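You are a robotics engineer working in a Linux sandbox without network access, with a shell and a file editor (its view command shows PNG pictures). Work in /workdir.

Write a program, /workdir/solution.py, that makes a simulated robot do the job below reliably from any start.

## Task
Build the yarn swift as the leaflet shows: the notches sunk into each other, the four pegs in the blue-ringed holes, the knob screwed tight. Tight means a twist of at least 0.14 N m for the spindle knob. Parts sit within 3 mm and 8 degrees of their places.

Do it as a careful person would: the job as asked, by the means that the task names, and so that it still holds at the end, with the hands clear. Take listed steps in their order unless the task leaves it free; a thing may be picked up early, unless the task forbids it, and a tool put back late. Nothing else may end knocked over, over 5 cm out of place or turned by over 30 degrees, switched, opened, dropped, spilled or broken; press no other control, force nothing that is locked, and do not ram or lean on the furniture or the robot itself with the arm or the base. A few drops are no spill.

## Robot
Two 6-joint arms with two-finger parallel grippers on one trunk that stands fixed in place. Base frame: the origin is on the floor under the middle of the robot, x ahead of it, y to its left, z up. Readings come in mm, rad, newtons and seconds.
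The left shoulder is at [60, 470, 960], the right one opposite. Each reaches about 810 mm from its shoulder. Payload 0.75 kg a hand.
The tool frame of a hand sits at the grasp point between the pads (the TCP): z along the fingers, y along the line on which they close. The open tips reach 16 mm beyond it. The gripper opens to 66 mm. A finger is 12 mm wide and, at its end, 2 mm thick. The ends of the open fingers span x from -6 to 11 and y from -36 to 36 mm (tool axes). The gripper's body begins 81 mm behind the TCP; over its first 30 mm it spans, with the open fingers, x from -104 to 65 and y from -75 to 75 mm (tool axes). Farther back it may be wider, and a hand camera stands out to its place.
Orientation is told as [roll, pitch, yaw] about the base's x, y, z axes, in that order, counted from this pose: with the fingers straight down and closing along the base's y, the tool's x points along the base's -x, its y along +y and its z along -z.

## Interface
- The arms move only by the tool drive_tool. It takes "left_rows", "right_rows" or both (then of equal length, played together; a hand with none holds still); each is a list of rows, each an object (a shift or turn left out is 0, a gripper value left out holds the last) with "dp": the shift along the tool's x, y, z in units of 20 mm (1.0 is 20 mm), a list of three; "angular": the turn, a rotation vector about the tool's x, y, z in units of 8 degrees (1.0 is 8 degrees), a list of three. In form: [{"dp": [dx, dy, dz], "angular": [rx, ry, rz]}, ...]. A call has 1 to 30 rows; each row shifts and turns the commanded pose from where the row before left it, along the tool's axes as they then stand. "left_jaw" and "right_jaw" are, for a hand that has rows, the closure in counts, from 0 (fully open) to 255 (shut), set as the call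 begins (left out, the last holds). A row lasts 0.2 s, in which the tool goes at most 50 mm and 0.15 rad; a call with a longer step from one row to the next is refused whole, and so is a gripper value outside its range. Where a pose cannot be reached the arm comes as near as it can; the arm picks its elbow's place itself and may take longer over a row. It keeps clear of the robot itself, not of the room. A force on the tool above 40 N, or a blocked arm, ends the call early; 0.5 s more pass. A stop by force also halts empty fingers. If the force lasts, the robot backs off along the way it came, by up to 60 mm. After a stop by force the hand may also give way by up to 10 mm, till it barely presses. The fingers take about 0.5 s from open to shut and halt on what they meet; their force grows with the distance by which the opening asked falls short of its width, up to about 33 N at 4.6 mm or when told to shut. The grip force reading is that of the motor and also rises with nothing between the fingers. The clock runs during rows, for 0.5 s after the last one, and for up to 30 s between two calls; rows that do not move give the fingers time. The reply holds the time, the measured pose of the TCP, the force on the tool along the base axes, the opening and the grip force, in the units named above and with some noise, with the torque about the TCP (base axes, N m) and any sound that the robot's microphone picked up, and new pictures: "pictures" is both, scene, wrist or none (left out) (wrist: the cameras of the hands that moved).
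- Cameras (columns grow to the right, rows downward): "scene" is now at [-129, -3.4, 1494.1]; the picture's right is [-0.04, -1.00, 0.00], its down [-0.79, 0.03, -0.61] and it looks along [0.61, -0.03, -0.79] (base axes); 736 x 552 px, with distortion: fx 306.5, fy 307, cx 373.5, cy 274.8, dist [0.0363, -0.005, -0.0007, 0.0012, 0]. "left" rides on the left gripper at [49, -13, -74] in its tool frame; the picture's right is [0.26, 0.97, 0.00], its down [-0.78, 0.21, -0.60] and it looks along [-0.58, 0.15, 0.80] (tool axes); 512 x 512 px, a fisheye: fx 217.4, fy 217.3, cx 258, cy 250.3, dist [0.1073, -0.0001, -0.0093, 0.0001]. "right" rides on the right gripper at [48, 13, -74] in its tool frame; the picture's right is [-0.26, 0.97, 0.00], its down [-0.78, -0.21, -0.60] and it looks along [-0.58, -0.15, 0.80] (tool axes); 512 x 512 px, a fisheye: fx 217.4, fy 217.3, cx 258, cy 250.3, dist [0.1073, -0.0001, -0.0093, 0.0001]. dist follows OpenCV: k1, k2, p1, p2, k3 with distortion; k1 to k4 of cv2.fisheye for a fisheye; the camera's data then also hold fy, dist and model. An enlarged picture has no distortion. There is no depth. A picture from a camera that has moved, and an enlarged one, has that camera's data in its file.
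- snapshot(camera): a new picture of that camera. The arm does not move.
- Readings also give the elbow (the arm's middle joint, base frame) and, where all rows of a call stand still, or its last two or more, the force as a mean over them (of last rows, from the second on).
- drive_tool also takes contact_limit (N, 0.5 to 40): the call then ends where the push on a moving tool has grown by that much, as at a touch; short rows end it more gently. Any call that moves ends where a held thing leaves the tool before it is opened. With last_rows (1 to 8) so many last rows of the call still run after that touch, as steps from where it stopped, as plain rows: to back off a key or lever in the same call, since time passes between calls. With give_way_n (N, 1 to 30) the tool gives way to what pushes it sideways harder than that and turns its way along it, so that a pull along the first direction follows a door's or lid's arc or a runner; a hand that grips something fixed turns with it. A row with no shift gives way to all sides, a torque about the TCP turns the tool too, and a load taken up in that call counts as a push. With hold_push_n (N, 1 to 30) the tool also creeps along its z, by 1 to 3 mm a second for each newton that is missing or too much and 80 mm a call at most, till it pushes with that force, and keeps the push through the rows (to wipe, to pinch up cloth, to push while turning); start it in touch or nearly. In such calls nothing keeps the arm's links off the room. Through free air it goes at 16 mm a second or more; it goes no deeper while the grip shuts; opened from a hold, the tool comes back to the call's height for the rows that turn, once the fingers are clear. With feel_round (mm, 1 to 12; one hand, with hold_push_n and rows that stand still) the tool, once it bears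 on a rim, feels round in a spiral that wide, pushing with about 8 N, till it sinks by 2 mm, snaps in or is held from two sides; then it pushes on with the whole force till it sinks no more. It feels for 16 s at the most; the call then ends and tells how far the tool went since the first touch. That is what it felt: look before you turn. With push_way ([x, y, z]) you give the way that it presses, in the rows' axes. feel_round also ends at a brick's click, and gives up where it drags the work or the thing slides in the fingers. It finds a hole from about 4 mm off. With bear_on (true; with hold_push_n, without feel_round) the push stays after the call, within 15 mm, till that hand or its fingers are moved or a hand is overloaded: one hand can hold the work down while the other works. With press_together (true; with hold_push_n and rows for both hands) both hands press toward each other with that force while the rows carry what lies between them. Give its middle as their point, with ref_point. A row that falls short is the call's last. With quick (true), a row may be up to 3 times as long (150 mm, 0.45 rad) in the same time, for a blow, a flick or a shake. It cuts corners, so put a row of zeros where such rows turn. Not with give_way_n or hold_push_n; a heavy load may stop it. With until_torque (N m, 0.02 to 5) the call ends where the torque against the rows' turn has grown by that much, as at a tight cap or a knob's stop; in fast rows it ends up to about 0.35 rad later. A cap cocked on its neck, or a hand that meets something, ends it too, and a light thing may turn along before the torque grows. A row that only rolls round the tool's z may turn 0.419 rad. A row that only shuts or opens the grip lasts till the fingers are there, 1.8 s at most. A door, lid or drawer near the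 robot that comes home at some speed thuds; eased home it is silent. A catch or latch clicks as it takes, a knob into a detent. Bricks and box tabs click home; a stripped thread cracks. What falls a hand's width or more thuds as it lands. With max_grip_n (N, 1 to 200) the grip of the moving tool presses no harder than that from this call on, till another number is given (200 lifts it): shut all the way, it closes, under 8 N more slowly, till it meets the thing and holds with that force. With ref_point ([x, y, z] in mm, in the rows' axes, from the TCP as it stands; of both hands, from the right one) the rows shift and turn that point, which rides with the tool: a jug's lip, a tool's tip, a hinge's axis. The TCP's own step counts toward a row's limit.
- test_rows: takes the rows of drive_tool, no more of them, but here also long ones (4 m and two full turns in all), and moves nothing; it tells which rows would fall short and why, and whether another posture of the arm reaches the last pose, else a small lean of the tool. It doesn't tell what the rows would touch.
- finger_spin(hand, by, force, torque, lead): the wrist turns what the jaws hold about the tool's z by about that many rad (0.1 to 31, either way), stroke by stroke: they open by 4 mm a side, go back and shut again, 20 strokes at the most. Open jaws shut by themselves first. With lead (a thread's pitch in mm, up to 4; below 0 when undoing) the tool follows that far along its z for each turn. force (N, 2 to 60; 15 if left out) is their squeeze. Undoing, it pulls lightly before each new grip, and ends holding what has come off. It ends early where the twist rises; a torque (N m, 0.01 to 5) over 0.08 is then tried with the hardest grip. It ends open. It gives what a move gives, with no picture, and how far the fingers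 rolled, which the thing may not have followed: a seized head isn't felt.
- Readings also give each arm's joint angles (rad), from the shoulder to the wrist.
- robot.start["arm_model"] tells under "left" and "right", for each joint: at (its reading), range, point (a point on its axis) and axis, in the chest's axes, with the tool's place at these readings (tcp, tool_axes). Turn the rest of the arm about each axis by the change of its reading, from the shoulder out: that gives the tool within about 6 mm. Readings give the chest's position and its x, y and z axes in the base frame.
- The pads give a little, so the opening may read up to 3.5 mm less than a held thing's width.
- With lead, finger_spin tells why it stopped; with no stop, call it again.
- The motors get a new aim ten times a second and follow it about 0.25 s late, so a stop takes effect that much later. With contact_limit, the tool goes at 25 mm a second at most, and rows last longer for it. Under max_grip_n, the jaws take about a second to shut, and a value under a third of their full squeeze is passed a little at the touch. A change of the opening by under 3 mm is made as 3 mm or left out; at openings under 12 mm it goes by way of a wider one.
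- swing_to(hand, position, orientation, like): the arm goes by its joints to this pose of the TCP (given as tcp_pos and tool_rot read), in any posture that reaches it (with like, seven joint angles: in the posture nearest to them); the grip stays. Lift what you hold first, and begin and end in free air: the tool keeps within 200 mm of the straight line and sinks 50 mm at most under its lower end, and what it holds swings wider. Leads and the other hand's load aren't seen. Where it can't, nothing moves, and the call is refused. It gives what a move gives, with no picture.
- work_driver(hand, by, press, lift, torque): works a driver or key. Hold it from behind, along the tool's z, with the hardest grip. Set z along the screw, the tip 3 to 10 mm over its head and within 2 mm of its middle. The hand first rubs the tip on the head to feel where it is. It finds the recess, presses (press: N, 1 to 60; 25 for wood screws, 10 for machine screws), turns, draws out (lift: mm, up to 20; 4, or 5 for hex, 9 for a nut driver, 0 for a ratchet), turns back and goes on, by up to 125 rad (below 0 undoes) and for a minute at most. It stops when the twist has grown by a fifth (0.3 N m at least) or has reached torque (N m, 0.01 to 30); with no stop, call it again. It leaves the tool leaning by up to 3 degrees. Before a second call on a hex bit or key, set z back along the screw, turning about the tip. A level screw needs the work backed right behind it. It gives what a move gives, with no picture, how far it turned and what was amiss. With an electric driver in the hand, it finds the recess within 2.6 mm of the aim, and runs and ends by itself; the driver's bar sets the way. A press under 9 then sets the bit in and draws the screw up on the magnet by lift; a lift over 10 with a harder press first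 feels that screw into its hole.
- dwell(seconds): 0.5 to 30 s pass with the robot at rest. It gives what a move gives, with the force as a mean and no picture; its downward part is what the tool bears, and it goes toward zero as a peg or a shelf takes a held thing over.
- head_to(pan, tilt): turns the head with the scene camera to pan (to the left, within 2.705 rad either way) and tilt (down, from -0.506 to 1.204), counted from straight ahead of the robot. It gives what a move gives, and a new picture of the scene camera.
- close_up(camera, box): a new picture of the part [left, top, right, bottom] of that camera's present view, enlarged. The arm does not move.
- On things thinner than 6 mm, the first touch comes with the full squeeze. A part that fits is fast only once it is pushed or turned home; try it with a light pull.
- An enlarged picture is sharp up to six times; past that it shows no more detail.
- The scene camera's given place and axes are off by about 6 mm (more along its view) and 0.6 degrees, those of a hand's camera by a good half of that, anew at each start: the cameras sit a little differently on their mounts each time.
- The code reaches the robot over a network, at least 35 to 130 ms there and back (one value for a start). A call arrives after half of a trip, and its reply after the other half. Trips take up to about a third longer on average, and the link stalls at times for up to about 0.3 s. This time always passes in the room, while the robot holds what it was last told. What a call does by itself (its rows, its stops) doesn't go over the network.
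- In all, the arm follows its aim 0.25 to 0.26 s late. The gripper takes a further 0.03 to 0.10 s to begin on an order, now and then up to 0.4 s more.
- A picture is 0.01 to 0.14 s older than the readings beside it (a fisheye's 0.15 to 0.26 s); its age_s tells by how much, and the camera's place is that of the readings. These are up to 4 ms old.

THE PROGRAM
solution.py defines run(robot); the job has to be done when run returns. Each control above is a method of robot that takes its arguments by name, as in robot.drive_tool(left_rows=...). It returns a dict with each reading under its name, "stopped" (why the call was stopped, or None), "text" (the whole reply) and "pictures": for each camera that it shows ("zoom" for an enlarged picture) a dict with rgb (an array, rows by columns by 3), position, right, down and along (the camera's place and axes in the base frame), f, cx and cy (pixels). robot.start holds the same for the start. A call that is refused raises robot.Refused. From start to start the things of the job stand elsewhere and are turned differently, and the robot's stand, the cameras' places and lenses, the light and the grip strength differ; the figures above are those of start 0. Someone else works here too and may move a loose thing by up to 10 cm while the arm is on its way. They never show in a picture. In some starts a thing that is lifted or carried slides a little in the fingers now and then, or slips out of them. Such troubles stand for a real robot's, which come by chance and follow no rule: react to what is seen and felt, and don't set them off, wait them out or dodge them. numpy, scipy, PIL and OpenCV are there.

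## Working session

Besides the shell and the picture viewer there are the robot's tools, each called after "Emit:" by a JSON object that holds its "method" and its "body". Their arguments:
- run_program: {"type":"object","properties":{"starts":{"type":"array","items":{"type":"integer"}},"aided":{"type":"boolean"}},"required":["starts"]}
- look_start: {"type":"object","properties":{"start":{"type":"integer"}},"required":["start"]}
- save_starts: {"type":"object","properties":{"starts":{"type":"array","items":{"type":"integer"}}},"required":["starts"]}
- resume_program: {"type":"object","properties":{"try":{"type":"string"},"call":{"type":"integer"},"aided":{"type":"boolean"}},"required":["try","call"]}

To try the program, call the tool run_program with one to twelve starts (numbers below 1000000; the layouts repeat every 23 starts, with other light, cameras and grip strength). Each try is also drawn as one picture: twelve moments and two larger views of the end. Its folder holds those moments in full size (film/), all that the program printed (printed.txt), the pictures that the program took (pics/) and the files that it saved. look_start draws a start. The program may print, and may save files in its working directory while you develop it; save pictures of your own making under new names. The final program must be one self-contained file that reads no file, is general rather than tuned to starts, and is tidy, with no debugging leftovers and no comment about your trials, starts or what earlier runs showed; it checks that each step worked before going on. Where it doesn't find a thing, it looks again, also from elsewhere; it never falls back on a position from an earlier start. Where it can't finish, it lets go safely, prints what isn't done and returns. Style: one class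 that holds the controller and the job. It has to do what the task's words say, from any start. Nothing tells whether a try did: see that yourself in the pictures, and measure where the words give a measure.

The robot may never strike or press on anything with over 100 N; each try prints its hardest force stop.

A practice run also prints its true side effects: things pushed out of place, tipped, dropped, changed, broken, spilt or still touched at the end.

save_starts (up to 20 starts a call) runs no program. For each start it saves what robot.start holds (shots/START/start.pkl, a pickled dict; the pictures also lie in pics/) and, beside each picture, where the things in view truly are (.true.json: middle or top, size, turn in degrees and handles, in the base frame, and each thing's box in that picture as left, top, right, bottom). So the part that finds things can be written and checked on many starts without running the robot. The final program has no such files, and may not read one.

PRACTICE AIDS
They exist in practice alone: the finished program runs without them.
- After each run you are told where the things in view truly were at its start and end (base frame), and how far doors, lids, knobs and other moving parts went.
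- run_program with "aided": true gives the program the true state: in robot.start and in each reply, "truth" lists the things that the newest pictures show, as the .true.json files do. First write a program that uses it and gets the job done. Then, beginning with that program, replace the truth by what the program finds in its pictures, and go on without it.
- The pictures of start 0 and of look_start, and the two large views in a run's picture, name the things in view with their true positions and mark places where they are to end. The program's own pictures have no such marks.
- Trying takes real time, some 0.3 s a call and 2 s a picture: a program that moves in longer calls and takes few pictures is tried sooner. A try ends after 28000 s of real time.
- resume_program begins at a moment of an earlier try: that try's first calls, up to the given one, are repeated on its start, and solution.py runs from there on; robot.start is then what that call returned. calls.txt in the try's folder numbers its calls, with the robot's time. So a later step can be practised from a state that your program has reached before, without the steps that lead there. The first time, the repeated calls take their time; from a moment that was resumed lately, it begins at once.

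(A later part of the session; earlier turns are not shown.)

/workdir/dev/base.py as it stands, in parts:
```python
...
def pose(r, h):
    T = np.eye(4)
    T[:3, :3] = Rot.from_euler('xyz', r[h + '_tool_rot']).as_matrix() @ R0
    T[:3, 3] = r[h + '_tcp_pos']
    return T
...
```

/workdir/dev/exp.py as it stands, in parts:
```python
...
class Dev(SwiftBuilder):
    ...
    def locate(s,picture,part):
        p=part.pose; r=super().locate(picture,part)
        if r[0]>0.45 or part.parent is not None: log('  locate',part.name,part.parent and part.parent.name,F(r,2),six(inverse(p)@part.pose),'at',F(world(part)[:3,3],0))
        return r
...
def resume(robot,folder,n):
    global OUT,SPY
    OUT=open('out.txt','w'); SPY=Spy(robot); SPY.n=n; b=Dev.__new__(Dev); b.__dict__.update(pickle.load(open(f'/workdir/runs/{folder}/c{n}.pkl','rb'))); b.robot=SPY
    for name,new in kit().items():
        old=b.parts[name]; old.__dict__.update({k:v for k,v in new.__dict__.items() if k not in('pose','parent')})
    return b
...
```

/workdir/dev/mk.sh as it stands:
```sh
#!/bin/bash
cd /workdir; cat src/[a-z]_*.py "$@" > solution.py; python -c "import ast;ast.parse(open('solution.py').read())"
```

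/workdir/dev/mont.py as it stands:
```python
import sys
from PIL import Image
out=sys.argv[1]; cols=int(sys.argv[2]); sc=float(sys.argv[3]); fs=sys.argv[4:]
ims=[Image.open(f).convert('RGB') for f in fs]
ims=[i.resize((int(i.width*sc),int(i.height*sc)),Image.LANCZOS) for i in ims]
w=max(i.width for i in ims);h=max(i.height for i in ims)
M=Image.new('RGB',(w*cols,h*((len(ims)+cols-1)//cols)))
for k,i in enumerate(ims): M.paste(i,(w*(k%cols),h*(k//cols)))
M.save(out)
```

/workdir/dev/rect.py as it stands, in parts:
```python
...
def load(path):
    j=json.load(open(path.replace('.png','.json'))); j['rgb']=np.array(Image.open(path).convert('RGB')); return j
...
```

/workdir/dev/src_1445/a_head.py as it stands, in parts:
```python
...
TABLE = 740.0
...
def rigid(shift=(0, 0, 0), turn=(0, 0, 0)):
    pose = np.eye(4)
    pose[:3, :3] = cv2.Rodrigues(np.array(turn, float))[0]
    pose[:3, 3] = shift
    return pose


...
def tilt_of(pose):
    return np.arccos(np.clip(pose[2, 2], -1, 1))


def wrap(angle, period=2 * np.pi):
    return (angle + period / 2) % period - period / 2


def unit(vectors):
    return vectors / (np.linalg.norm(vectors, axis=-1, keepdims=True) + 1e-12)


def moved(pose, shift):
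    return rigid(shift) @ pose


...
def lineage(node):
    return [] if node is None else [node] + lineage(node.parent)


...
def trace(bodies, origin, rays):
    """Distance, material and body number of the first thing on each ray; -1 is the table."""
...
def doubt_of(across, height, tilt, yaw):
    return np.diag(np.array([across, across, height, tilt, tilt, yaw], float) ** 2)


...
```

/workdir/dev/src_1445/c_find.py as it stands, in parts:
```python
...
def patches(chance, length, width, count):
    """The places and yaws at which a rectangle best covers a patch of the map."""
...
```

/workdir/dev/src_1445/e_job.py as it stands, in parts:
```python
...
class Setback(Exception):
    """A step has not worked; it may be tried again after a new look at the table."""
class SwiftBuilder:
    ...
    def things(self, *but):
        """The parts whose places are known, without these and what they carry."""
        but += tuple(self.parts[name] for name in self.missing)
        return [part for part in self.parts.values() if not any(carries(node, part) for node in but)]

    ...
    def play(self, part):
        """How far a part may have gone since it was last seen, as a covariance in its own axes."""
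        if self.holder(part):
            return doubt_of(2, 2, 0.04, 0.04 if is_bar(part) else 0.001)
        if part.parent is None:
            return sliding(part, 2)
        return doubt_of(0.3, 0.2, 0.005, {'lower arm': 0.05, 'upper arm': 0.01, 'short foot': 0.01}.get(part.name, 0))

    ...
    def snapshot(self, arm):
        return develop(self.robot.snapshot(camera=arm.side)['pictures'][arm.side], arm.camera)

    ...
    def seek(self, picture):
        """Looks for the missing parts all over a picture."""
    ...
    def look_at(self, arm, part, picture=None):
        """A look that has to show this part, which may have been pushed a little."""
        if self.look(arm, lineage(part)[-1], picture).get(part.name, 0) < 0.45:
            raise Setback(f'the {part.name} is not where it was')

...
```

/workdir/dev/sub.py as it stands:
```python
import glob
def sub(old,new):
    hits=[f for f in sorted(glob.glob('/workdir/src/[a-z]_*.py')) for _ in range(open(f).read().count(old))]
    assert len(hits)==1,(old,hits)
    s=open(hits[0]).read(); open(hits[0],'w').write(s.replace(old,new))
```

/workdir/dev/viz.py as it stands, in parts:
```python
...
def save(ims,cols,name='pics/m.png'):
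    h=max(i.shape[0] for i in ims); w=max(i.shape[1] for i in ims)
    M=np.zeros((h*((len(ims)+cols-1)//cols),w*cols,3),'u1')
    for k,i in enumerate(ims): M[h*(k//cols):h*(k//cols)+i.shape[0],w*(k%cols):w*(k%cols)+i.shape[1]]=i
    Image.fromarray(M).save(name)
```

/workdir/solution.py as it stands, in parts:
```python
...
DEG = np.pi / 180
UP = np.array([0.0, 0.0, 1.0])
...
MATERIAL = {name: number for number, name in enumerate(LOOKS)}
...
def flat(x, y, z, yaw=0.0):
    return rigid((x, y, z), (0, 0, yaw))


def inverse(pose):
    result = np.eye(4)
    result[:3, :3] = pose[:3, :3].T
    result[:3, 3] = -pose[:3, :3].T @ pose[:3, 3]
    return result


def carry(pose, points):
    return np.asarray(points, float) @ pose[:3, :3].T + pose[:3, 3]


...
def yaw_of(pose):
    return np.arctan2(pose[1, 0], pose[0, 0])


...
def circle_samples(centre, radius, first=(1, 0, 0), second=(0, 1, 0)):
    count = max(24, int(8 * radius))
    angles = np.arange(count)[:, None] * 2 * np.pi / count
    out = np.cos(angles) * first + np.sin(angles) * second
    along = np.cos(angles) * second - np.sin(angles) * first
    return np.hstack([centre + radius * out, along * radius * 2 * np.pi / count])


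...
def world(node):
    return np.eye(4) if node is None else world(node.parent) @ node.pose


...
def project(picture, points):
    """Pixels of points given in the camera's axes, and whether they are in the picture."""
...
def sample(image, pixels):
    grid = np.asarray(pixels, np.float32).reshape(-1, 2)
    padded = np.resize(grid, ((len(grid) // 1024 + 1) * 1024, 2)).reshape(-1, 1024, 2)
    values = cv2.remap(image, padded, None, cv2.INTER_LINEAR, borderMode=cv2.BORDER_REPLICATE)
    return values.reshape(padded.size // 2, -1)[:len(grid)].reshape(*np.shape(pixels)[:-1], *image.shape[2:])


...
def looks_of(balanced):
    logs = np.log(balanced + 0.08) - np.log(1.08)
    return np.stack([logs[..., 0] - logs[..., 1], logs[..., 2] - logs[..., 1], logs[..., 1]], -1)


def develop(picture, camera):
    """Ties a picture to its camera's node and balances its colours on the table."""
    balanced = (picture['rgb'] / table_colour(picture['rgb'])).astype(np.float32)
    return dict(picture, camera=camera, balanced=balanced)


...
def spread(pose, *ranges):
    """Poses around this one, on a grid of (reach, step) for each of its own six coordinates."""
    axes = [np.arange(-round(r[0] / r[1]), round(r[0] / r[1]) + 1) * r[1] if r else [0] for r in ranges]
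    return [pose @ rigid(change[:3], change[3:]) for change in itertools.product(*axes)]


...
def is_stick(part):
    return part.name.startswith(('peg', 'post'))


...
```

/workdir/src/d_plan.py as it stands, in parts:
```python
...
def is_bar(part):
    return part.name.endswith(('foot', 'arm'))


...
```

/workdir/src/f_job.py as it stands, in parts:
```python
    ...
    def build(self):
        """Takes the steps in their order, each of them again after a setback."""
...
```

View /tmp/m.jpg

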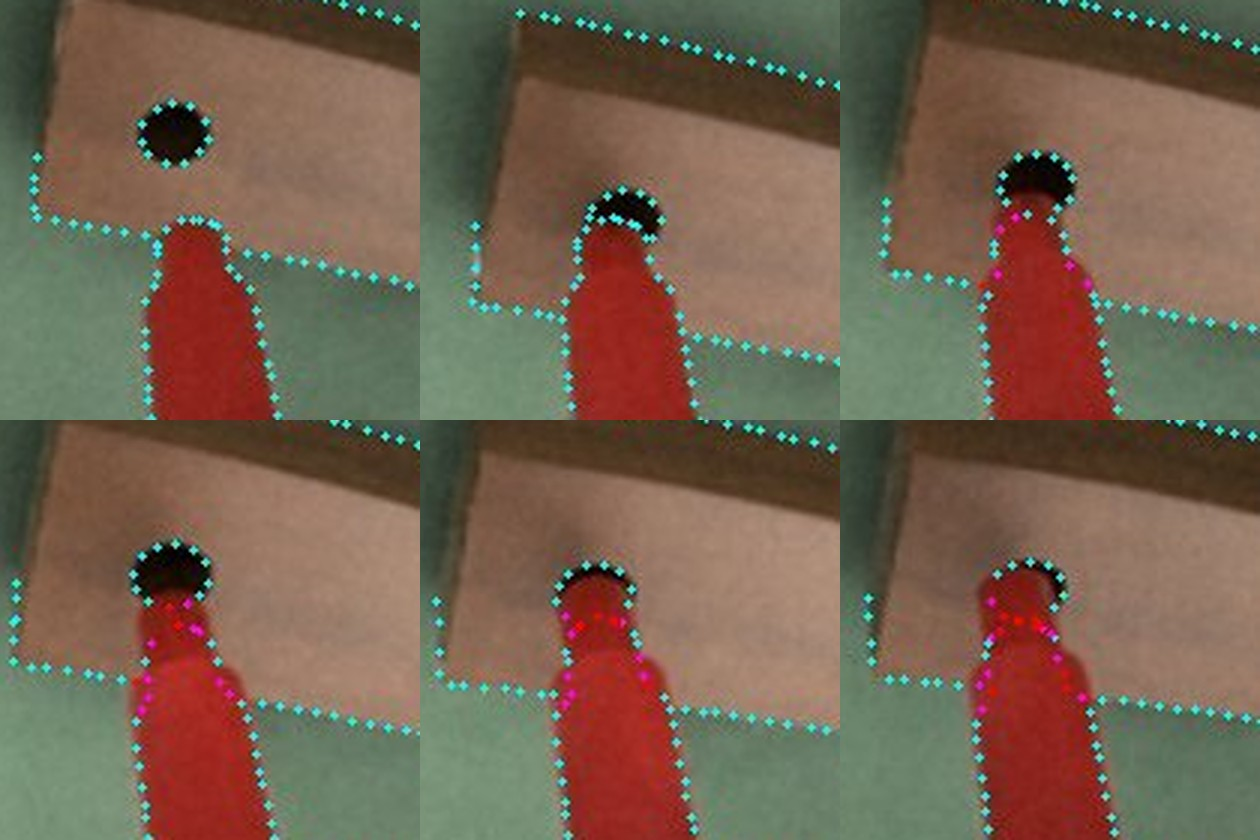

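```bash
cd /workdir && grep -h TRIAL runs/03[0-4]_start24/out.txt | cut -c1-200; sed -n '/^def expected_edges/,/^def measure_edges/p' src/a_head.py | head -24; ls runs/043_start41/z*; python dev/mont.py /tmp/m.jpg 2 0.6 runs/043_start41/z*.jpg
```

```text
[288] TRIAL 200 peg 1 (0, 0) [0.5 0.1 19.5] [0.1 -1.0 11.2] [0.3 2.3 6.9] [0.0 -0.5 -0.9] | arm t 0 y -43.0 peg z 847.0 t 1 F 1.0 gap 12.4 tool y [-0.3 1.0]
[297] TRIAL 200 peg 1 (1, 0) [1.1 0.5 19.8] [1.0 0.3 12.3] [0.8 -0.2 5.1] [0.7 -0.3 0.5] | arm t 0 y -44.0 peg z 849.0 t 1 F -0.1 gap 12.4 tool y [-0.3 1.0]
[306] TRIAL 200 peg 1 (-1, 0) [-1.2 -0.3 20.0] [-1.6 0.3 11.7] [-1.5 1.0 9.3] [-1.4 2.8 8.2] | arm t 4 y -42.0 peg z 857.0 t 2 F 7.6 gap 12.4 tool y [-0.3 1.0]
[318] TRIAL 200 peg 1 (0, 1) [-0.4 0.6 19.1] [-0.7 0.8 13.1] [0.6 1.1 8.7] [0.0 0.4 1.2] | arm t 0 y -42.0 peg z 850.0 t 1 F 1.5 gap 12.4 tool y [-0.3 1.0]
[327] TRIAL 200 peg 1 (0, -1) [-0.1 -0.7 20.5] [-0.5 -0.6 12.3] [0.8 -0.5 6.9] [0.7 -0.9 1.6] | arm t 0 y -43.0 peg z 850.0 t 1 F 1.3 gap 12.4 tool y [-0.3 1.0]
[336] TRIAL 200 peg 1 (2, 0) [2.2 -0.0 20.3] [1.7 -1.1 12.3] [1.3 -1.0 5.6] [1.4 -1.4 -0.1] | arm t 0 y -44.0 peg z 848.0 t 1 F 1.1 gap 12.4 tool y [-0.3 1.0]
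[347] TRIAL 200 peg 1 (-2, 0) [-2.4 0.3 19.8] [-1.9 -0.2 11.6] [-1.2 0.9 8.5] [-1.2 2.7 7.6] | arm t 4 y -44.0 peg z 856.0 t 1 F 9.5 gap 12.4 tool y [-0.3 1.0]
[357] TRIAL 200 peg 1 (0, 2) [0.2 1.7 18.9] [1.1 -1.3 8.3] [0.6 2.0 6.1] [0.4 3.1 0.8] | arm t 0 y -43.0 peg z 849.0 t 1 F 1.6 gap 12.4 tool y [-0.3 1.0]
[368] TRIAL 200 peg 1 (0, -2) [-0.4 -1.7 19.7] [-0.8 -2.3 12.6] [0.4 -2.2 8.5] [1.0 -0.5 7.4] | arm t 4 y -42.0 peg z 856.0 t 1 F 11.0 gap 12.4 tool y [-0.3 1.0]
[377] TRIAL 200 peg 1 (0, 0) [0.3 -0.5 20.1] [0.2 -0.5 12.7] [0.8 -1.2 5.7] [0.7 -0.8 0.3] | arm t 0 y -42.0 peg z 849.0 t 0 F 0.1 gap 12.4 tool y [-0.3 1.0]
[390] TRIAL 200 peg 2 (0, 0) [-0.2 -0.2 19.5] [-0.3 0.1 12.2] [-0.1 0.6 7.4] [-0.3 2.0 4.5] | arm t 3 y -44.0 peg z 853.0 t 1 F 5.9 gap 12.4 tool y [-0.9 0.5]
[400] TRIAL 200 peg 2 (1, 0) [1.0 -0.1 20.2] [0.9 -0.5 12.2] [0.3 -0.3 7.4] [-0.1 1.8 4.8] | arm t 3 y -44.0 peg z 853.0 t 1 F 3.0 gap 12.4 tool y [-0.9 0.5]
[412] TRIAL 200 peg 2 (-1, 0) [0.7 -0.9 19.6] [-0.8 0.9 13.0] [-2.5 0.7 6.4] [-2.7 1.9 3.0] | arm t 3 y -44.0 peg z 853.0 t 1 F 2.9 gap 12.4 tool y [-0.9 0.5]
[424] TRIAL 200 peg 2 (0, 1) [-0.6 0.1 18.3] [-1.6 0.7 13.1] [-2.1 4.3 11.3] [-1.4 3.5 6.6] | arm t 0 y -49.0 peg z 857.0 t 2 F 2.1 gap 12.4 tool y [-0.9 0.5]
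[436] TRIAL 200 peg 2 (0, -1) [-0.4 -3.2 16.9] [-0.9 -1.0 13.3] [-1.3 0.6 10.5] [-2.4 0.7 5.3] | arm t 1 y -50.0 peg z 856.0 t 2 F 1.8 gap 12.4 tool y [-0.9 0.5]
[448] TRIAL 200 peg 2 (2, 0) [1.2 -0.2 21.0] [2.1 0.9 12.3] [1.6 1.5 9.0] [1.4 1.7 2.8] | arm t 2 y -53.0 peg z 854.0 t 2 F 2.5 gap 12.4 tool y [-0.9 0.5]
[460] TRIAL 200 peg 2 (-2, 0) [-0.1 0.0 18.2] [-1.7 -0.1 13.6] [-2.9 0.9 7.9] [-3.5 1.9 5.6] | arm t 0 y -55.0 peg z 858.0 t 3 F 2.2 gap 12.4 tool y [-0.9 0.5]
[472] TRIAL 200 peg 2 (0, 2) [0.3 0.8 21.9] [1.9 7.4 27.9] [0.9 5.6 12.1] [0.6 5.9 6.4] | arm t 2 y -59.0 peg z 860.0 t 3 F 2.0 gap 12.4 tool y [-0.9 0.5]
[484] TRIAL 200 peg 2 (0, -2) [1.3 -2.3 21.6] [0.6 -1.5 8.2] [-1.1 0.2 8.9] [-0.9 1.0 5.7] | arm t 2 y -59.0 peg z 856.0 t 2 F 0.7 gap 12.4 tool y [-0.9 0.5]
[493] TRIAL 200 peg 2 (0, 0) [0.0 0.2 20.3] [0.7 0.7 18.7] [-0.2 1.4 8.4] [-0.5 2.4 5.1] | arm t 2 y -59.0 peg z 854.0 t 2 F 0.0 gap 12.4 tool y [-0.9 0.5]
[289] TRIAL 200 peg 2 (0, 0) [0.4 1.2 19.1] [-0.1 -0.7 12.0] [-1.0 -0.3 6.9] [-1.2 1.5 5.3] | arm t 3 y -43.0 peg h 5.5 t 3 F 5.6 gap 12.4
[304] TRIAL 200 peg 2 (1, 0) [0.5 1.1 21.4] [0.5 0.2 12.1] [-1.0 0.3 6.5] [-1.4 1.6 4.5] | arm t 3 y -43.0 peg h 4.5 t 3 F 6.0 gap 12.4
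[292] TRIAL peg 1 0 rel -30.0 [0.5 0.1 21.9] [0.1 0.2 14.6]t0 [0.5 0.9 12.0]t0 [0.2 -0.2 8.3]t0 [-0.1 0.5 6.5]t0 [0.1 0.5 0.7]t0 | peg t 2 F 1.6
[305] TRIAL peg 1 15 rel -16.0 [0.0 -0.3 20.3] [0.0 0.0 15.1]t0 [0.3 0.6 14.7]t0 [0.2 1.0 10.9]t1 [0.5 1.2 8.2]t2 | peg t 1 F 3.0
[324] TRIAL peg 1 -15 rel -45.0 [0.0 -0.3 21.4] [-0.3 0.1 15.9]t0 [-0.2 -0.3 13.1]t0 [-0.6 -0.5 8.0]t0 [0.5 -0.4 7.1]t0 [0.1 -0.4 1.7]t0 | peg t 2 F 1.0
[339] TRIAL peg 1 30 rel -1.0 [-0.2 0.1 21.5] [-0.9 0.4 15.5]t0 [-0.1 -0.3 12.6]t1 [0.3 0.4 10.1]t0 [0.5 1.1 7.4]t2 | peg t 1 F 1.5
[354] TRIAL peg 1 -30 rel -59.0 [0.4 0.6 20.7] [-0.3 -1.7 12.1]t0 [-0.0 0.5 13.4]t0 [0.2 -1.1 6.7]t0 [0.0 -1.2 4.8]t0 [0.1 -0.7 0.3]t0 | peg t 1 F 1.8
[371] TRIAL peg 1 7.5 rel -23.0 [0.2 0.7 21.2] [-0.5 0.9 14.6]t0 [-0.6 1.3 14.6]t0 [-0.1 1.5 10.0]t0 [-0.3 1.4 6.6]t0 [0.2 0.9 2.1]t0 | peg t 1 F 1.6
[390] TRIAL peg 1 -7.5 rel -37.0 [0.6 -0.3 20.7] [-0.2 -0.5 15.5]t0 [-0.1 -0.5 12.6]t0 [-0.2 -1.9 5.5]t0 [-0.1 -1.5 5.4]t0 [0.4 -0.1 1.2]t0 | peg t 2 F 0.1
[404] TRIAL peg 1 22.5 rel -8.0 [0.3 0.4 20.5] [-0.1 0.1 16.4]t0 [0.1 0.4 12.5]t0 [0.3 0.1 9.5]t1 [0.5 1.0 7.4]t2 | peg t 1 F 2.5
[420] TRIAL peg 1 -22.5 rel -53.0 [-0.0 -0.0 21.1] [0.1 -0.3 15.6]t0 [-0.1 -1.8 11.5]t0 [0.0 0.5 10.3]t0 [0.2 -1.1 3.9]t0 [-0.1 0.8 0.0]t0 | peg t 2 F 1.1
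[437] TRIAL peg 1 45 rel 14.0 [-0.3 -0.0 21.5] [-0.9 0.7 15.0]t0 [-0.2 0.3 11.0]t0 [0.2 0.7 9.1]t1 [0.5 1.0 7.1]t2 | peg t 1 F 3.7
[455] TRIAL peg 1 0 rel -31.0 [0.6 -0.0 21.1] [-0.1 0.1 13.8]t0 [0.0 1.3 13.8]t0 [0.3 0.2 7.5]t0 [0.1 0.5 6.9]t0 [0.3 1.0 0.4]t0 | peg t 2 F 1.2
[472] TRIAL peg 2 0 rel 14.0 [1.2 -0.9 20.1] [1.2 -1.7 13.6]t1 [0.1 -0.5 11.9]t0 [-0.2 -0.0 10.2]t1 [-0.6 0.1 7.6]t2 | peg t 1 F 1.5
[489] TRIAL peg 2 15 rel 30.0 [0.1 0.1 20.7] [0.5 0.4 15.1]t0 [0.1 0.8 12.7]t0 [0.1 0.3 9.3]t0 [0.5 -0.0 5.1]t0 [-0.0 0.1 0.4]t0 | peg t 1 F 1.5
[503] TRIAL peg 2 -15 rel 0.0 [0.5 0.1 21.7] [0.2 -0.1 14.4]t0 [-0.3 -0.3 12.2]t1 [-0.9 0.2 9.7]t1 [-1.4 -0.1 7.2]t3 | peg t 1 F 2.9
[520] TRIAL peg 2 30 rel 45.0 [-0.5 0.0 20.7] [-0.5 0.4 15.6]t0 [-1.0 0.7 13.6]t0 [-0.5 0.0 8.3]t0 [-0.6 0.2 6.9]t0 [-0.6 -0.1 1.7]t0 | peg t 1 F 1.1
[535] TRIAL peg 2 -30 rel -15.0 [0.6 -1.4 21.0] [0.5 -0.9 14.6]t0 [-0.5 0.5 11.8]t0 [-0.6 0.6 8.3]t2 | peg t 1 F 0.6
[550] TRIAL peg 2 7.5 rel 23.0 [0.3 -0.3 20.6] [-0.6 0.6 16.6]t0 [-0.5 0.2 14.3]t0 [-0.8 0.2 10.5]t0 [-1.0 1.1 8.3]t0 [-0.8 0.9 3.3]t0 | peg t 0 F 1.2
[567] TRIAL peg 2 -7.5 rel 8.0 [-0.9 1.5 26.7] [0.1 0.5 14.5]t0 [0.1 0.6 11.9]t0 [-0.4 0.0 9.0]t1 [-0.4 0.1 6.5]t3 | peg t 1 F 2.5
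[583] TRIAL peg 2 22.5 rel 37.0 [0.1 -0.3 20.8] [-0.7 0.6 15.2]t0 [0.3 -0.2 12.4]t0 [0.7 -1.0 8.9]t0 [-0.2 0.8 7.6]t0 [0.3 -0.5 1.4]t0 | peg t 1 F 1.4
[597] TRIAL peg 2 -22.5 rel -7.0 [0.2 0.1 21.6] [0.3 -0.7 15.2]t0 [-0.7 -0.3 11.3]t0 [-0.7 -0.3 11.3]t0 [-1.3 0.2 6.0]t3 | peg t 1 F 3.6
[613] TRIAL peg 2 45 rel 59.0 [-0.4 0.3 20.4] [0.7 -0.1 14.7]t0 [-0.2 0.8 12.3]t0 [-0.3 -1.3 7.6]t0 [-0.3 -1.6 4.2]t0 [0.2 0.1 0.3]t0 | peg t 1 F 0.9
[627] TRIAL peg 2 0 rel 15.0 [0.0 -0.3 21.1] [0.3 -0.6 15.6]t0 [-0.2 0.2 11.9]t0 [-0.4 1.3 11.3]t0 [-0.9 0.0 6.8]t3 | peg t 1 F 3.0
[291] TRIAL 45 rel 225.0 [-0.2 -0.4 20.7] [-0.2 -0.3 13.0]z12F1 [0.5 0.4 9.2]z9F1 [0.4 0.5 3.8]z3F1 [-0.4 1.1 0.6]z0F8 | t 1
[308] TRIAL -30 rel 149.0 [1.1 -0.4 19.3] [0.0 0.6 15.2]z14F1 [0.1 0.3 8.3]z7F1 [-0.6 1.0 5.4]z5F2 [-0.4 1.8 1.3]z0F3 | t 2
[323] TRIAL 22 rel 202.0 [0.4 0.2 21.1] [-0.3 -0.2 14.8]z14F2 [-0.7 1.0 10.6]z10F2 [0.3 0.5 3.9]z3F0 [-0.1 0.2 1.1]z0F5 | t 1
[338] TRIAL 10 rel 190.0 [0.5 -0.3 20.8] [-0.3 0.3 14.1]z13F1 [0.4 -0.1 8.7]z8F0 [-0.2 0.3 2.7]z2F1 [-0.3 1.0 1.0]z0F7 | t 1
[361] TRIAL 0 rel 181.0 [-0.0 -0.2 21.2] [1.2 -0.9 13.5]z13F2 [0.7 -1.4 8.1]z7F2 [1.4 -1.3 4.0]z3F1 [1.1 -0.8 0.9]z0F5 [1.2 -0.5 0.6]z0F16 [1.0 -0.6 -1.9]z0F16 [-0.3 -0.1 -5.5]z0F16 [-0.2 0.1 -10.7]z0
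def expected_edges(picture, bodies, spacing=4.0, narrow=0.0):
    """The borders between materials that the model expects in a picture.

    A border's probe picks out its change of look; a head's border has none, as any change will do.
    Left out are the lower borders of side faces under narrow pixels wide: their upper borders outshine them."""
    eye_pose = world(picture['camera'])
    eye, back = eye_pose[:3, 3], inverse(eye_pose)
    found = []
    for number, body in enumerate(bodies):
        pose = world(body)
        local = outline_samples(body, carry(inverse(pose), eye))
        points, steps = carry(pose, local[:, :3]), local[:, 3:] @ pose[:3, :3].T
        pixels, seen = project(picture, carry(back, points))
        length = np.linalg.norm(project(picture, carry(back, points + steps))[0] - pixels, axis=1)
        keep = seen & (np.diff(np.cumsum(length * seen) // spacing, prepend=0) > 0)
        found.append(np.column_stack([local[keep, :3], points[keep], steps[keep], np.full(keep.sum(), number)]))
    found = np.vstack(found)
    points, owner = found[:, 3:6], found[:, 9].astype(int)
    distance = np.linalg.norm(points - eye, axis=1)
    across = unit(np.cross(found[:, 6:9], points - eye)) * 0.05
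    rays = unit(np.vstack([points - across, points + across]) - eye)
    depth, material, hit = (v.reshape(2, -1) for v in trace(bodies, eye, rays))
    blind = (material == MATERIAL['head']).any(0)
    keep = (material[0] != material[1]) & np.where(blind, hit[0] != hit[1], (material != MATERIAL['unknown']).all(0))
runs/043_start41/z1348.jpg
runs/043_start41/z401.jpg
```

View /tmp/m.jpg

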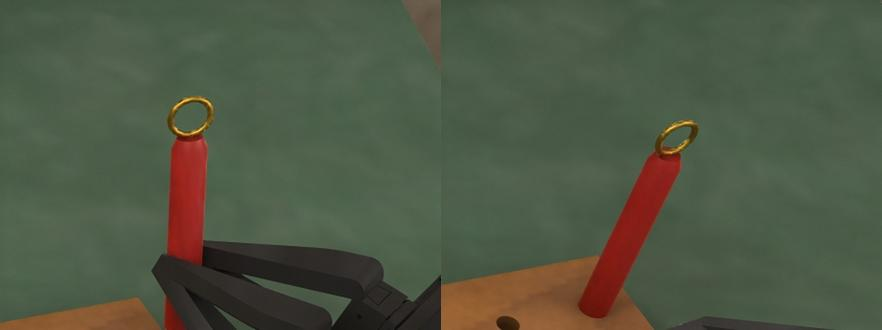

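```bash
cd /workdir && python - <<'E'
import sys; sys.path.insert(0,'/workdir/dev')
from sub import sub
sub('''    for shaded, sign in ((after, -1), (before, 1)):
        probe[shaded == MATERIAL['hole']] = (0, 0, sign)
''','''    for shaded, lit, sign in ((after, before, -1), (before, after, 1)):
        probe[(shaded == MATERIAL['hole']) & (lit != MATERIAL['red'])] = (0, 0, sign)
''')
sub('''        if share < 0.6 and self.locate(picture, part)[0] < max(share + 0.1, 0.5):
            part.pose = fitted
''','''        wary, gain = (0.99, 0.015) if is_stick(part) else (0.6, 0.1)
        if share < wary and self.locate(picture, part)[0] < max(share + gain, 0.5):
            part.pose = fitted
''')
sub('''                start, target = height, max(height - (9 if height > entry - 16 else 14), end - 2)
''','''                stride = 6 if is_stick(part) and height > entry - 4 else 9 if height > entry - 16 else 14
                start, target = height, max(height - stride, end - 2)
''')
sub('''

def likeness(look, material):''','''

def eye_turn(picture, post):
    """How far the post is turned from where the model has it, by the brass of its eye."""
    poses = np.array(spread(np.eye(4), (2, 1), (2, 1), (2, 1), 0, 0, (1.56, 0.04)))
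    ring = circle_samples((0, 0, 115), 8, (1, 0, 0), UP)[::2, :3]
    views = inverse(world(picture['camera'])) @ world(post) @ poses
    pixels = project(picture, np.einsum('kij,nj->kni', views[:, :3, :3], ring) + views[:, None, :3, 3])[0]
    brass = np.clip(-looks_of(sample(picture['balanced'], pixels))[..., 1] - 0.25, 0, 0.5).mean(1)
    return yaw_of(poses[brass.argmax()]) if brass.max() > 0.15 else 0.0


def likeness(look, material):''')
E
cat > dev/t17.py <<'E'
import sys; sys.path.insert(0,'/workdir')
from solution import *
import json
im=np.array(Image.open('/workdir/runs/042_start41/pics/423_right.png').convert('RGB'))
Image.fromarray(im).resize((1024,1024),Image.LANCZOS).save('/tmp/m.jpg')
b=Dev.__new__(Dev); b.__dict__.update(pickle.load(open('/workdir/runs/042_start41/c423.pkl','rb')))
j=json.load(open('/workdir/runs/042_start41/pics/423_right.json')); j['rgb']=im
pic=develop(j,b.arms[1].camera)
post=b.parts['post']
t=time.time(); print(eye_turn(pic,post)/DEG,time.time()-t)
p=post.pose@flat(0,0,0,eye_turn(pic,post))
ring=carry(world(post.parent)@p,circle_samples((0, 0, 115), 8, (1, 0, 0), UP)[::4, :3])
px=project(pic,carry(inverse(world(pic['camera'])),ring))[0]; print(px.round()); print(looks_of(sample(pic['balanced'],px)).round(2))
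E
dev/mk.sh dev/exp.py; python dev/t17.py
```

```text
Traceback (most recent call last):
  File "/workdir/dev/t17.py", line 4, in <module>
    im=np.array(Image.open('/workdir/runs/042_start41/pics/423_right.png').convert('RGB'))
                ~~~~~~~~~~^^^^^^^^^^^^^^^^^^^^^^^^^^^^^^^^^^^^^^^^^^^^^^^^
FileNotFoundError: [Errno 2] No such file or directory: '/workdir/runs/042_start41/pics/423_right.png'
```

View /tmp/m.jpg

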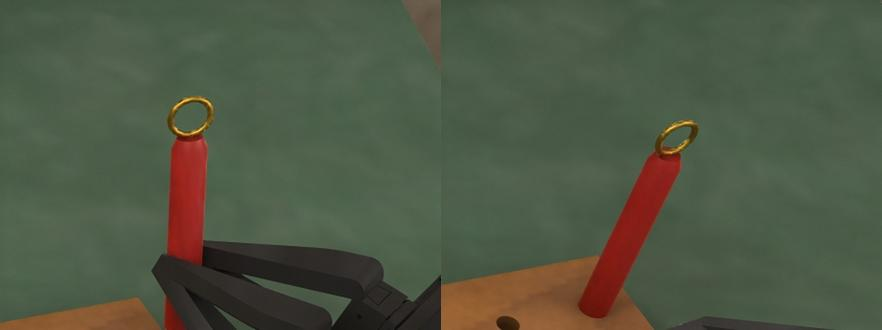

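```bash
cd /workdir && ls runs/042_start41/pics | grep png | tail -12; sed -n '418,429p' runs/042_start41/calls.txt
```

```text
446_right.png
448_right.png
452_right.png
454_right.png
456_right.png
463_scene.png
465_scene.png
467_right.png
470_scene.png
471_zoom.png
472_zoom.png
473_zoom.png
418 755.5 s drive_tool
419 755.6 s snapshot
420 757.2 s drive_tool
421 757.2 s snapshot
422 759.0 s drive_tool
423 759.1 s snapshot
424 766.1 s drive_tool
425 767.2 s drive_tool
426 768.3 s head_to
427 768.4 s close_up
428 768.4 s close_up
429 768.5 s close_up
```

```bash
cd /workdir && sed -i 's/pics\/423_right/pics\/467_right/g' dev/t17.py && python dev/t17.py
```

```text
-13.750987083139755 0.14369773864746094
[[277. 263.]
 [277. 269.]
 [275. 274.]
 [270. 278.]
 [264. 278.]
 [257. 276.]
 [250. 271.]
 [246. 264.]
 [243. 257.]
 [244. 250.]
 [248. 246.]
 [253. 243.]
 [259. 243.]
 [265. 246.]
 [271. 250.]
 [275. 256.]]
[[ 0.43 -0.95 -0.81]
 [ 0.44 -1.07 -0.95]
 [ 0.52 -0.69 -1.09]
 [ 0.45 -0.72 -0.91]
 [ 0.39 -0.94 -0.69]
 [ 0.4  -0.71 -0.41]
 [ 0.35 -0.45  0.42]
 [ 0.44 -0.8  -0.27]
 [ 0.37 -0.7  -0.1 ]
 [ 0.3  -0.85 -0.59]
 [ 0.46 -0.57 -0.65]
 [ 1.22 -0.84 -1.51]
 [ 1.24 -1.05 -1.56]
 [ 0.68 -0.95 -0.85]
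 [ 0.4  -0.69 -0.5 ]
 [ 0.45 -0.94 -0.68]]
```

View /workdir/runs/042_start41/pics/467_right.png

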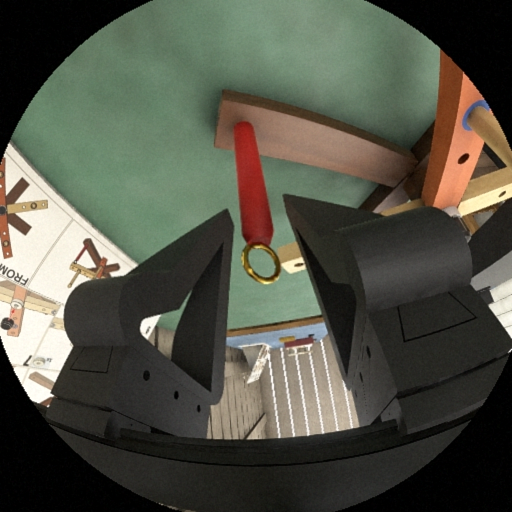

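```bash
cd /workdir && python - <<'E'
import sys; sys.path.insert(0,'/workdir/dev')
from sub import sub
sub('''            raise Setback(f'the {part.name} does not sit in its place')
''','''            raise Setback(f'the {part.name} does not sit in its place')
        if part.name == 'post':
            part.pose = part.pose @ flat(0, 0, 0, eye_turn(picture, part))
            if abs(wrap(yaw_of(part.pose), np.pi)) > 6 * DEG:
                raise Setback('the eye of the post is turned')
''')
sub('''def sliding(part, across):
    """The covariance, in its own axes, of a part that may have slid this far on the table."""
    back = np.kron(np.eye(2), world(part)[:3, :3].T)
    return back @ doubt_of(across, 0.05, 0.001, across / 130) @ back.T
''','''def is_perched(part):
    """Whether a loose part rests on something other than the table alone."""
    half = (part.high - part.low)[1 if tilt_of(part.pose) > 1 else 2] / 2
    return carry(part.pose, (part.low + part.high) / 2)[2] - half > TABLE + 2.5


def sliding(part, across):
    """The covariance, in its own axes, of a loose part that may have slid this far."""
    back = np.kron(np.eye(2), part.pose[:3, :3].T)
    height, tilt = (3, 0.03) if is_perched(part) else (0.05, 0.001)
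    return back @ doubt_of(across, height, tilt, across / 130) @ back.T
''')
sub('''

def eye_turn(picture, post):''','''

def perch(place, length, eye, bodies):
    """Where a thing of this length rests on the bodies, if from the eye it seems to lie at this place on the table."""
    along, raised = np.linspace(-length / 2, length / 2, 40), place
    for _ in range(2):
        above = raised[:3, 3] + 1e4 * UP
        depth, _, owner = trace(bodies, above, unit(carry(raised, np.outer(along, (1, 0, 0))) - above))
        heights = np.where((owner < 0) | (depth < 1e4 - 75), 0, 1e4 - depth)
        slopes = (heights[20:] - heights[:20, None]) / (along[20:] - along[:20, None])
        middles = heights[20:] - slopes * along[20:]
        raised = moved(place, (eye - place[:3, 3]) * (1, 1, 0) * middles.max() / (eye[2] - TABLE))
    return raised @ rigid(middles.max() * UP, (0, -np.arctan(slopes.flat[middles.argmax()]), 0))


def eye_turn(picture, post):''')
sub('''            for score, place in patches(chance, length, width, 3):
                places += [(score, None, place @ flat(0, 0, TABLE, yaw) @ rest) for yaw in yaws]
''','''            for score, place in patches(chance, length, width, 3):
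                for level in (place @ flat(0, 0, TABLE, yaw) for yaw in yaws):
                    places.append((score, None, level @ rest))
                    raised = perch(level, length, eye, self.things())
                    if raised[2, 3] > TABLE + 4 and tilt_of(raised) < 0.45:
                        places.append((score - 0.05, None, raised @ rest))
''')
sub('''        else:
            poses = spread(part.pose, 0, 0, (21, 1.5), 0, 0, (0.6, 0.03) if is_bar(part) else 0)
''','''        elif part.name == 'lower arm' and part.name in self.done:
            poses, doubt = spread(part.pose, 0, 0, 0, 0, 0, (1.56, 0.02)), self.play(part)
        else:
            poses = spread(part.pose, 0, 0, (21, 1.5), 0, 0, (0.6, 0.03) if is_bar(part) else 0)
''')
sub('''            self.seek(picture)
        free = [(part, sliding(part, 8)''','''            self.seek(picture)
        if 'lower arm' in self.done and self.foot.name not in self.missing:
            self.follow_arms(picture)
        free = [(part, sliding(part, 8)''')
sub('''    def look(self, arm, loose=None, picture=None):''','''    def follow_arms(self, picture):
        """Finds how far the mounted arms have swung about the spindle."""
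        cross = self.parts['lower arm']
        before = cross.pose
        cross.pose = flat(0, 0, before[2, 3], yaw_of(cross.pose if self.locate(picture, cross)[0] > 0.5 else before))

    def look(self, arm, loose=None, picture=None):''')
sub('''        if self.look(arm, lineage(part)[-1], picture).get(part.name, 0) < 0.45:
            raise Setback(f'the {part.name} is not where it was')
''','''        picture = self.snapshot(arm)
        if self.look(arm, lineage(part)[-1], picture).get(part.name, 0) < 0.45:
            if part.parent is None and part is not self.foot:
                self.missing.add(part.name)
                self.seek(picture)
            raise Setback(f'the {part.name} is not where it was')
''')
sub('''    def look_at(self, arm, part, picture=None):''','''    def look_at(self, arm, part):''')
E
grep -n "look_at(" src/*.py; grep -n "RECOVER" runs/035_start23/out.txt | head -3
cat > dev/x10.py <<'E'
def run(robot):
    resume(robot,'035_start23',158).build()
E
dev/mk.sh dev/exp.py dev/x10.py
```

```text
src/e_job.py:366:    def look_at(self, arm, part):
src/f_job.py:156:            self.look_at(arm, part)
src/f_job.py:193:        self.look_at(arm, part)
src/f_job.py:277:            self.look_at(arm, parent if is_peg(part) else lineage(parent)[-1])
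src/f_job.py:337:                self.look_at(arm, self.foot)
203:[158] RECOVER
238:[185] RECOVER
276:[213] RECOVER
```

Emit:
{"method": "resume_program", "body": {"try": "035_start23", "call": 158}}

```text
start 23: the program ran to its end; ended at 831 s after 275 calls; force stops 0; side effects: none; picture: runs/044_start23/film.png
truly, at the start (base frame, mm): long swift foot middle [569.0, -20.0, 785.0], turned 106.0 degrees; short swift foot middle [376.0, 194.0, 750.0], turned 92.0 degrees; tall spacer middle [464.0, -234.0, 755.0], turned -120.0 degrees; lower swift arm middle [567.0, 456.0, 749.0], turned 180.0 degrees; upper swift arm middle [583.0, 361.0, 749.0], turned -13.0 degrees; nylon washer middle [458.0, 30.0, 745.0], turned 166.0 degrees; skein peg middle [637.0, -230.0, 802.0], turned -104.0 degrees; skein peg middle [626.0, -271.0, 802.0], turned -104.0 degrees; skein peg middle [616.0, -313.0, 802.0], turned -104.0 degrees; skein peg middle [605.0, -355.0, 802.0], turned -104.0 degrees; yarn guide post middle [595.0, -397.0, 810.0], turned -104.0 degrees; spindle knob middle [491.0, -369.0, 751.0], turned -67.0 degrees
truly, at the end (base frame, mm): long swift foot middle [440.0, -35.0, 785.0], turned -27.0 degrees; short swift foot middle [404.0, -17.0, 750.0], turned -118.0 degrees; tall spacer middle [404.0, -17.0, 775.0], turned -149.0 degrees; lower swift arm middle [405.0, -17.0, 798.0], turned 18.0 degrees; upper swift arm middle [405.0, -17.0, 807.0], turned -71.0 degrees; nylon washer middle [463.0, 223.0, 745.0], turned -111.0 degrees; skein peg middle [637.0, -230.0, 802.0], turned -104.0 degrees; skein peg middle [626.0, -271.0, 802.0], turned -104.0 degrees; skein peg middle [616.0, -313.0, 802.0], turned -104.0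 degrees; skein peg middle [605.0, -355.0, 802.0], turned -104.0 degrees; yarn guide post middle [595.0, -397.0, 810.0], turned -104.0 degrees; spindle knob middle [491.0, -369.0, 751.0], turned -67.0 degrees
lower arm: the lower arm is not to be seen
upper arm: the upper arm does not sit in its place
upper arm: the upper arm does not sit in its place
upper arm: the upper arm does not sit in its place
upper arm: the upper arm does not sit in its place
upper arm: the upper arm does not sit in its place
upper arm: the upper arm does not sit in its place
Not done: upper arm, washer, knob, peg 1, peg 2, peg 3, peg 4, post, final check
```

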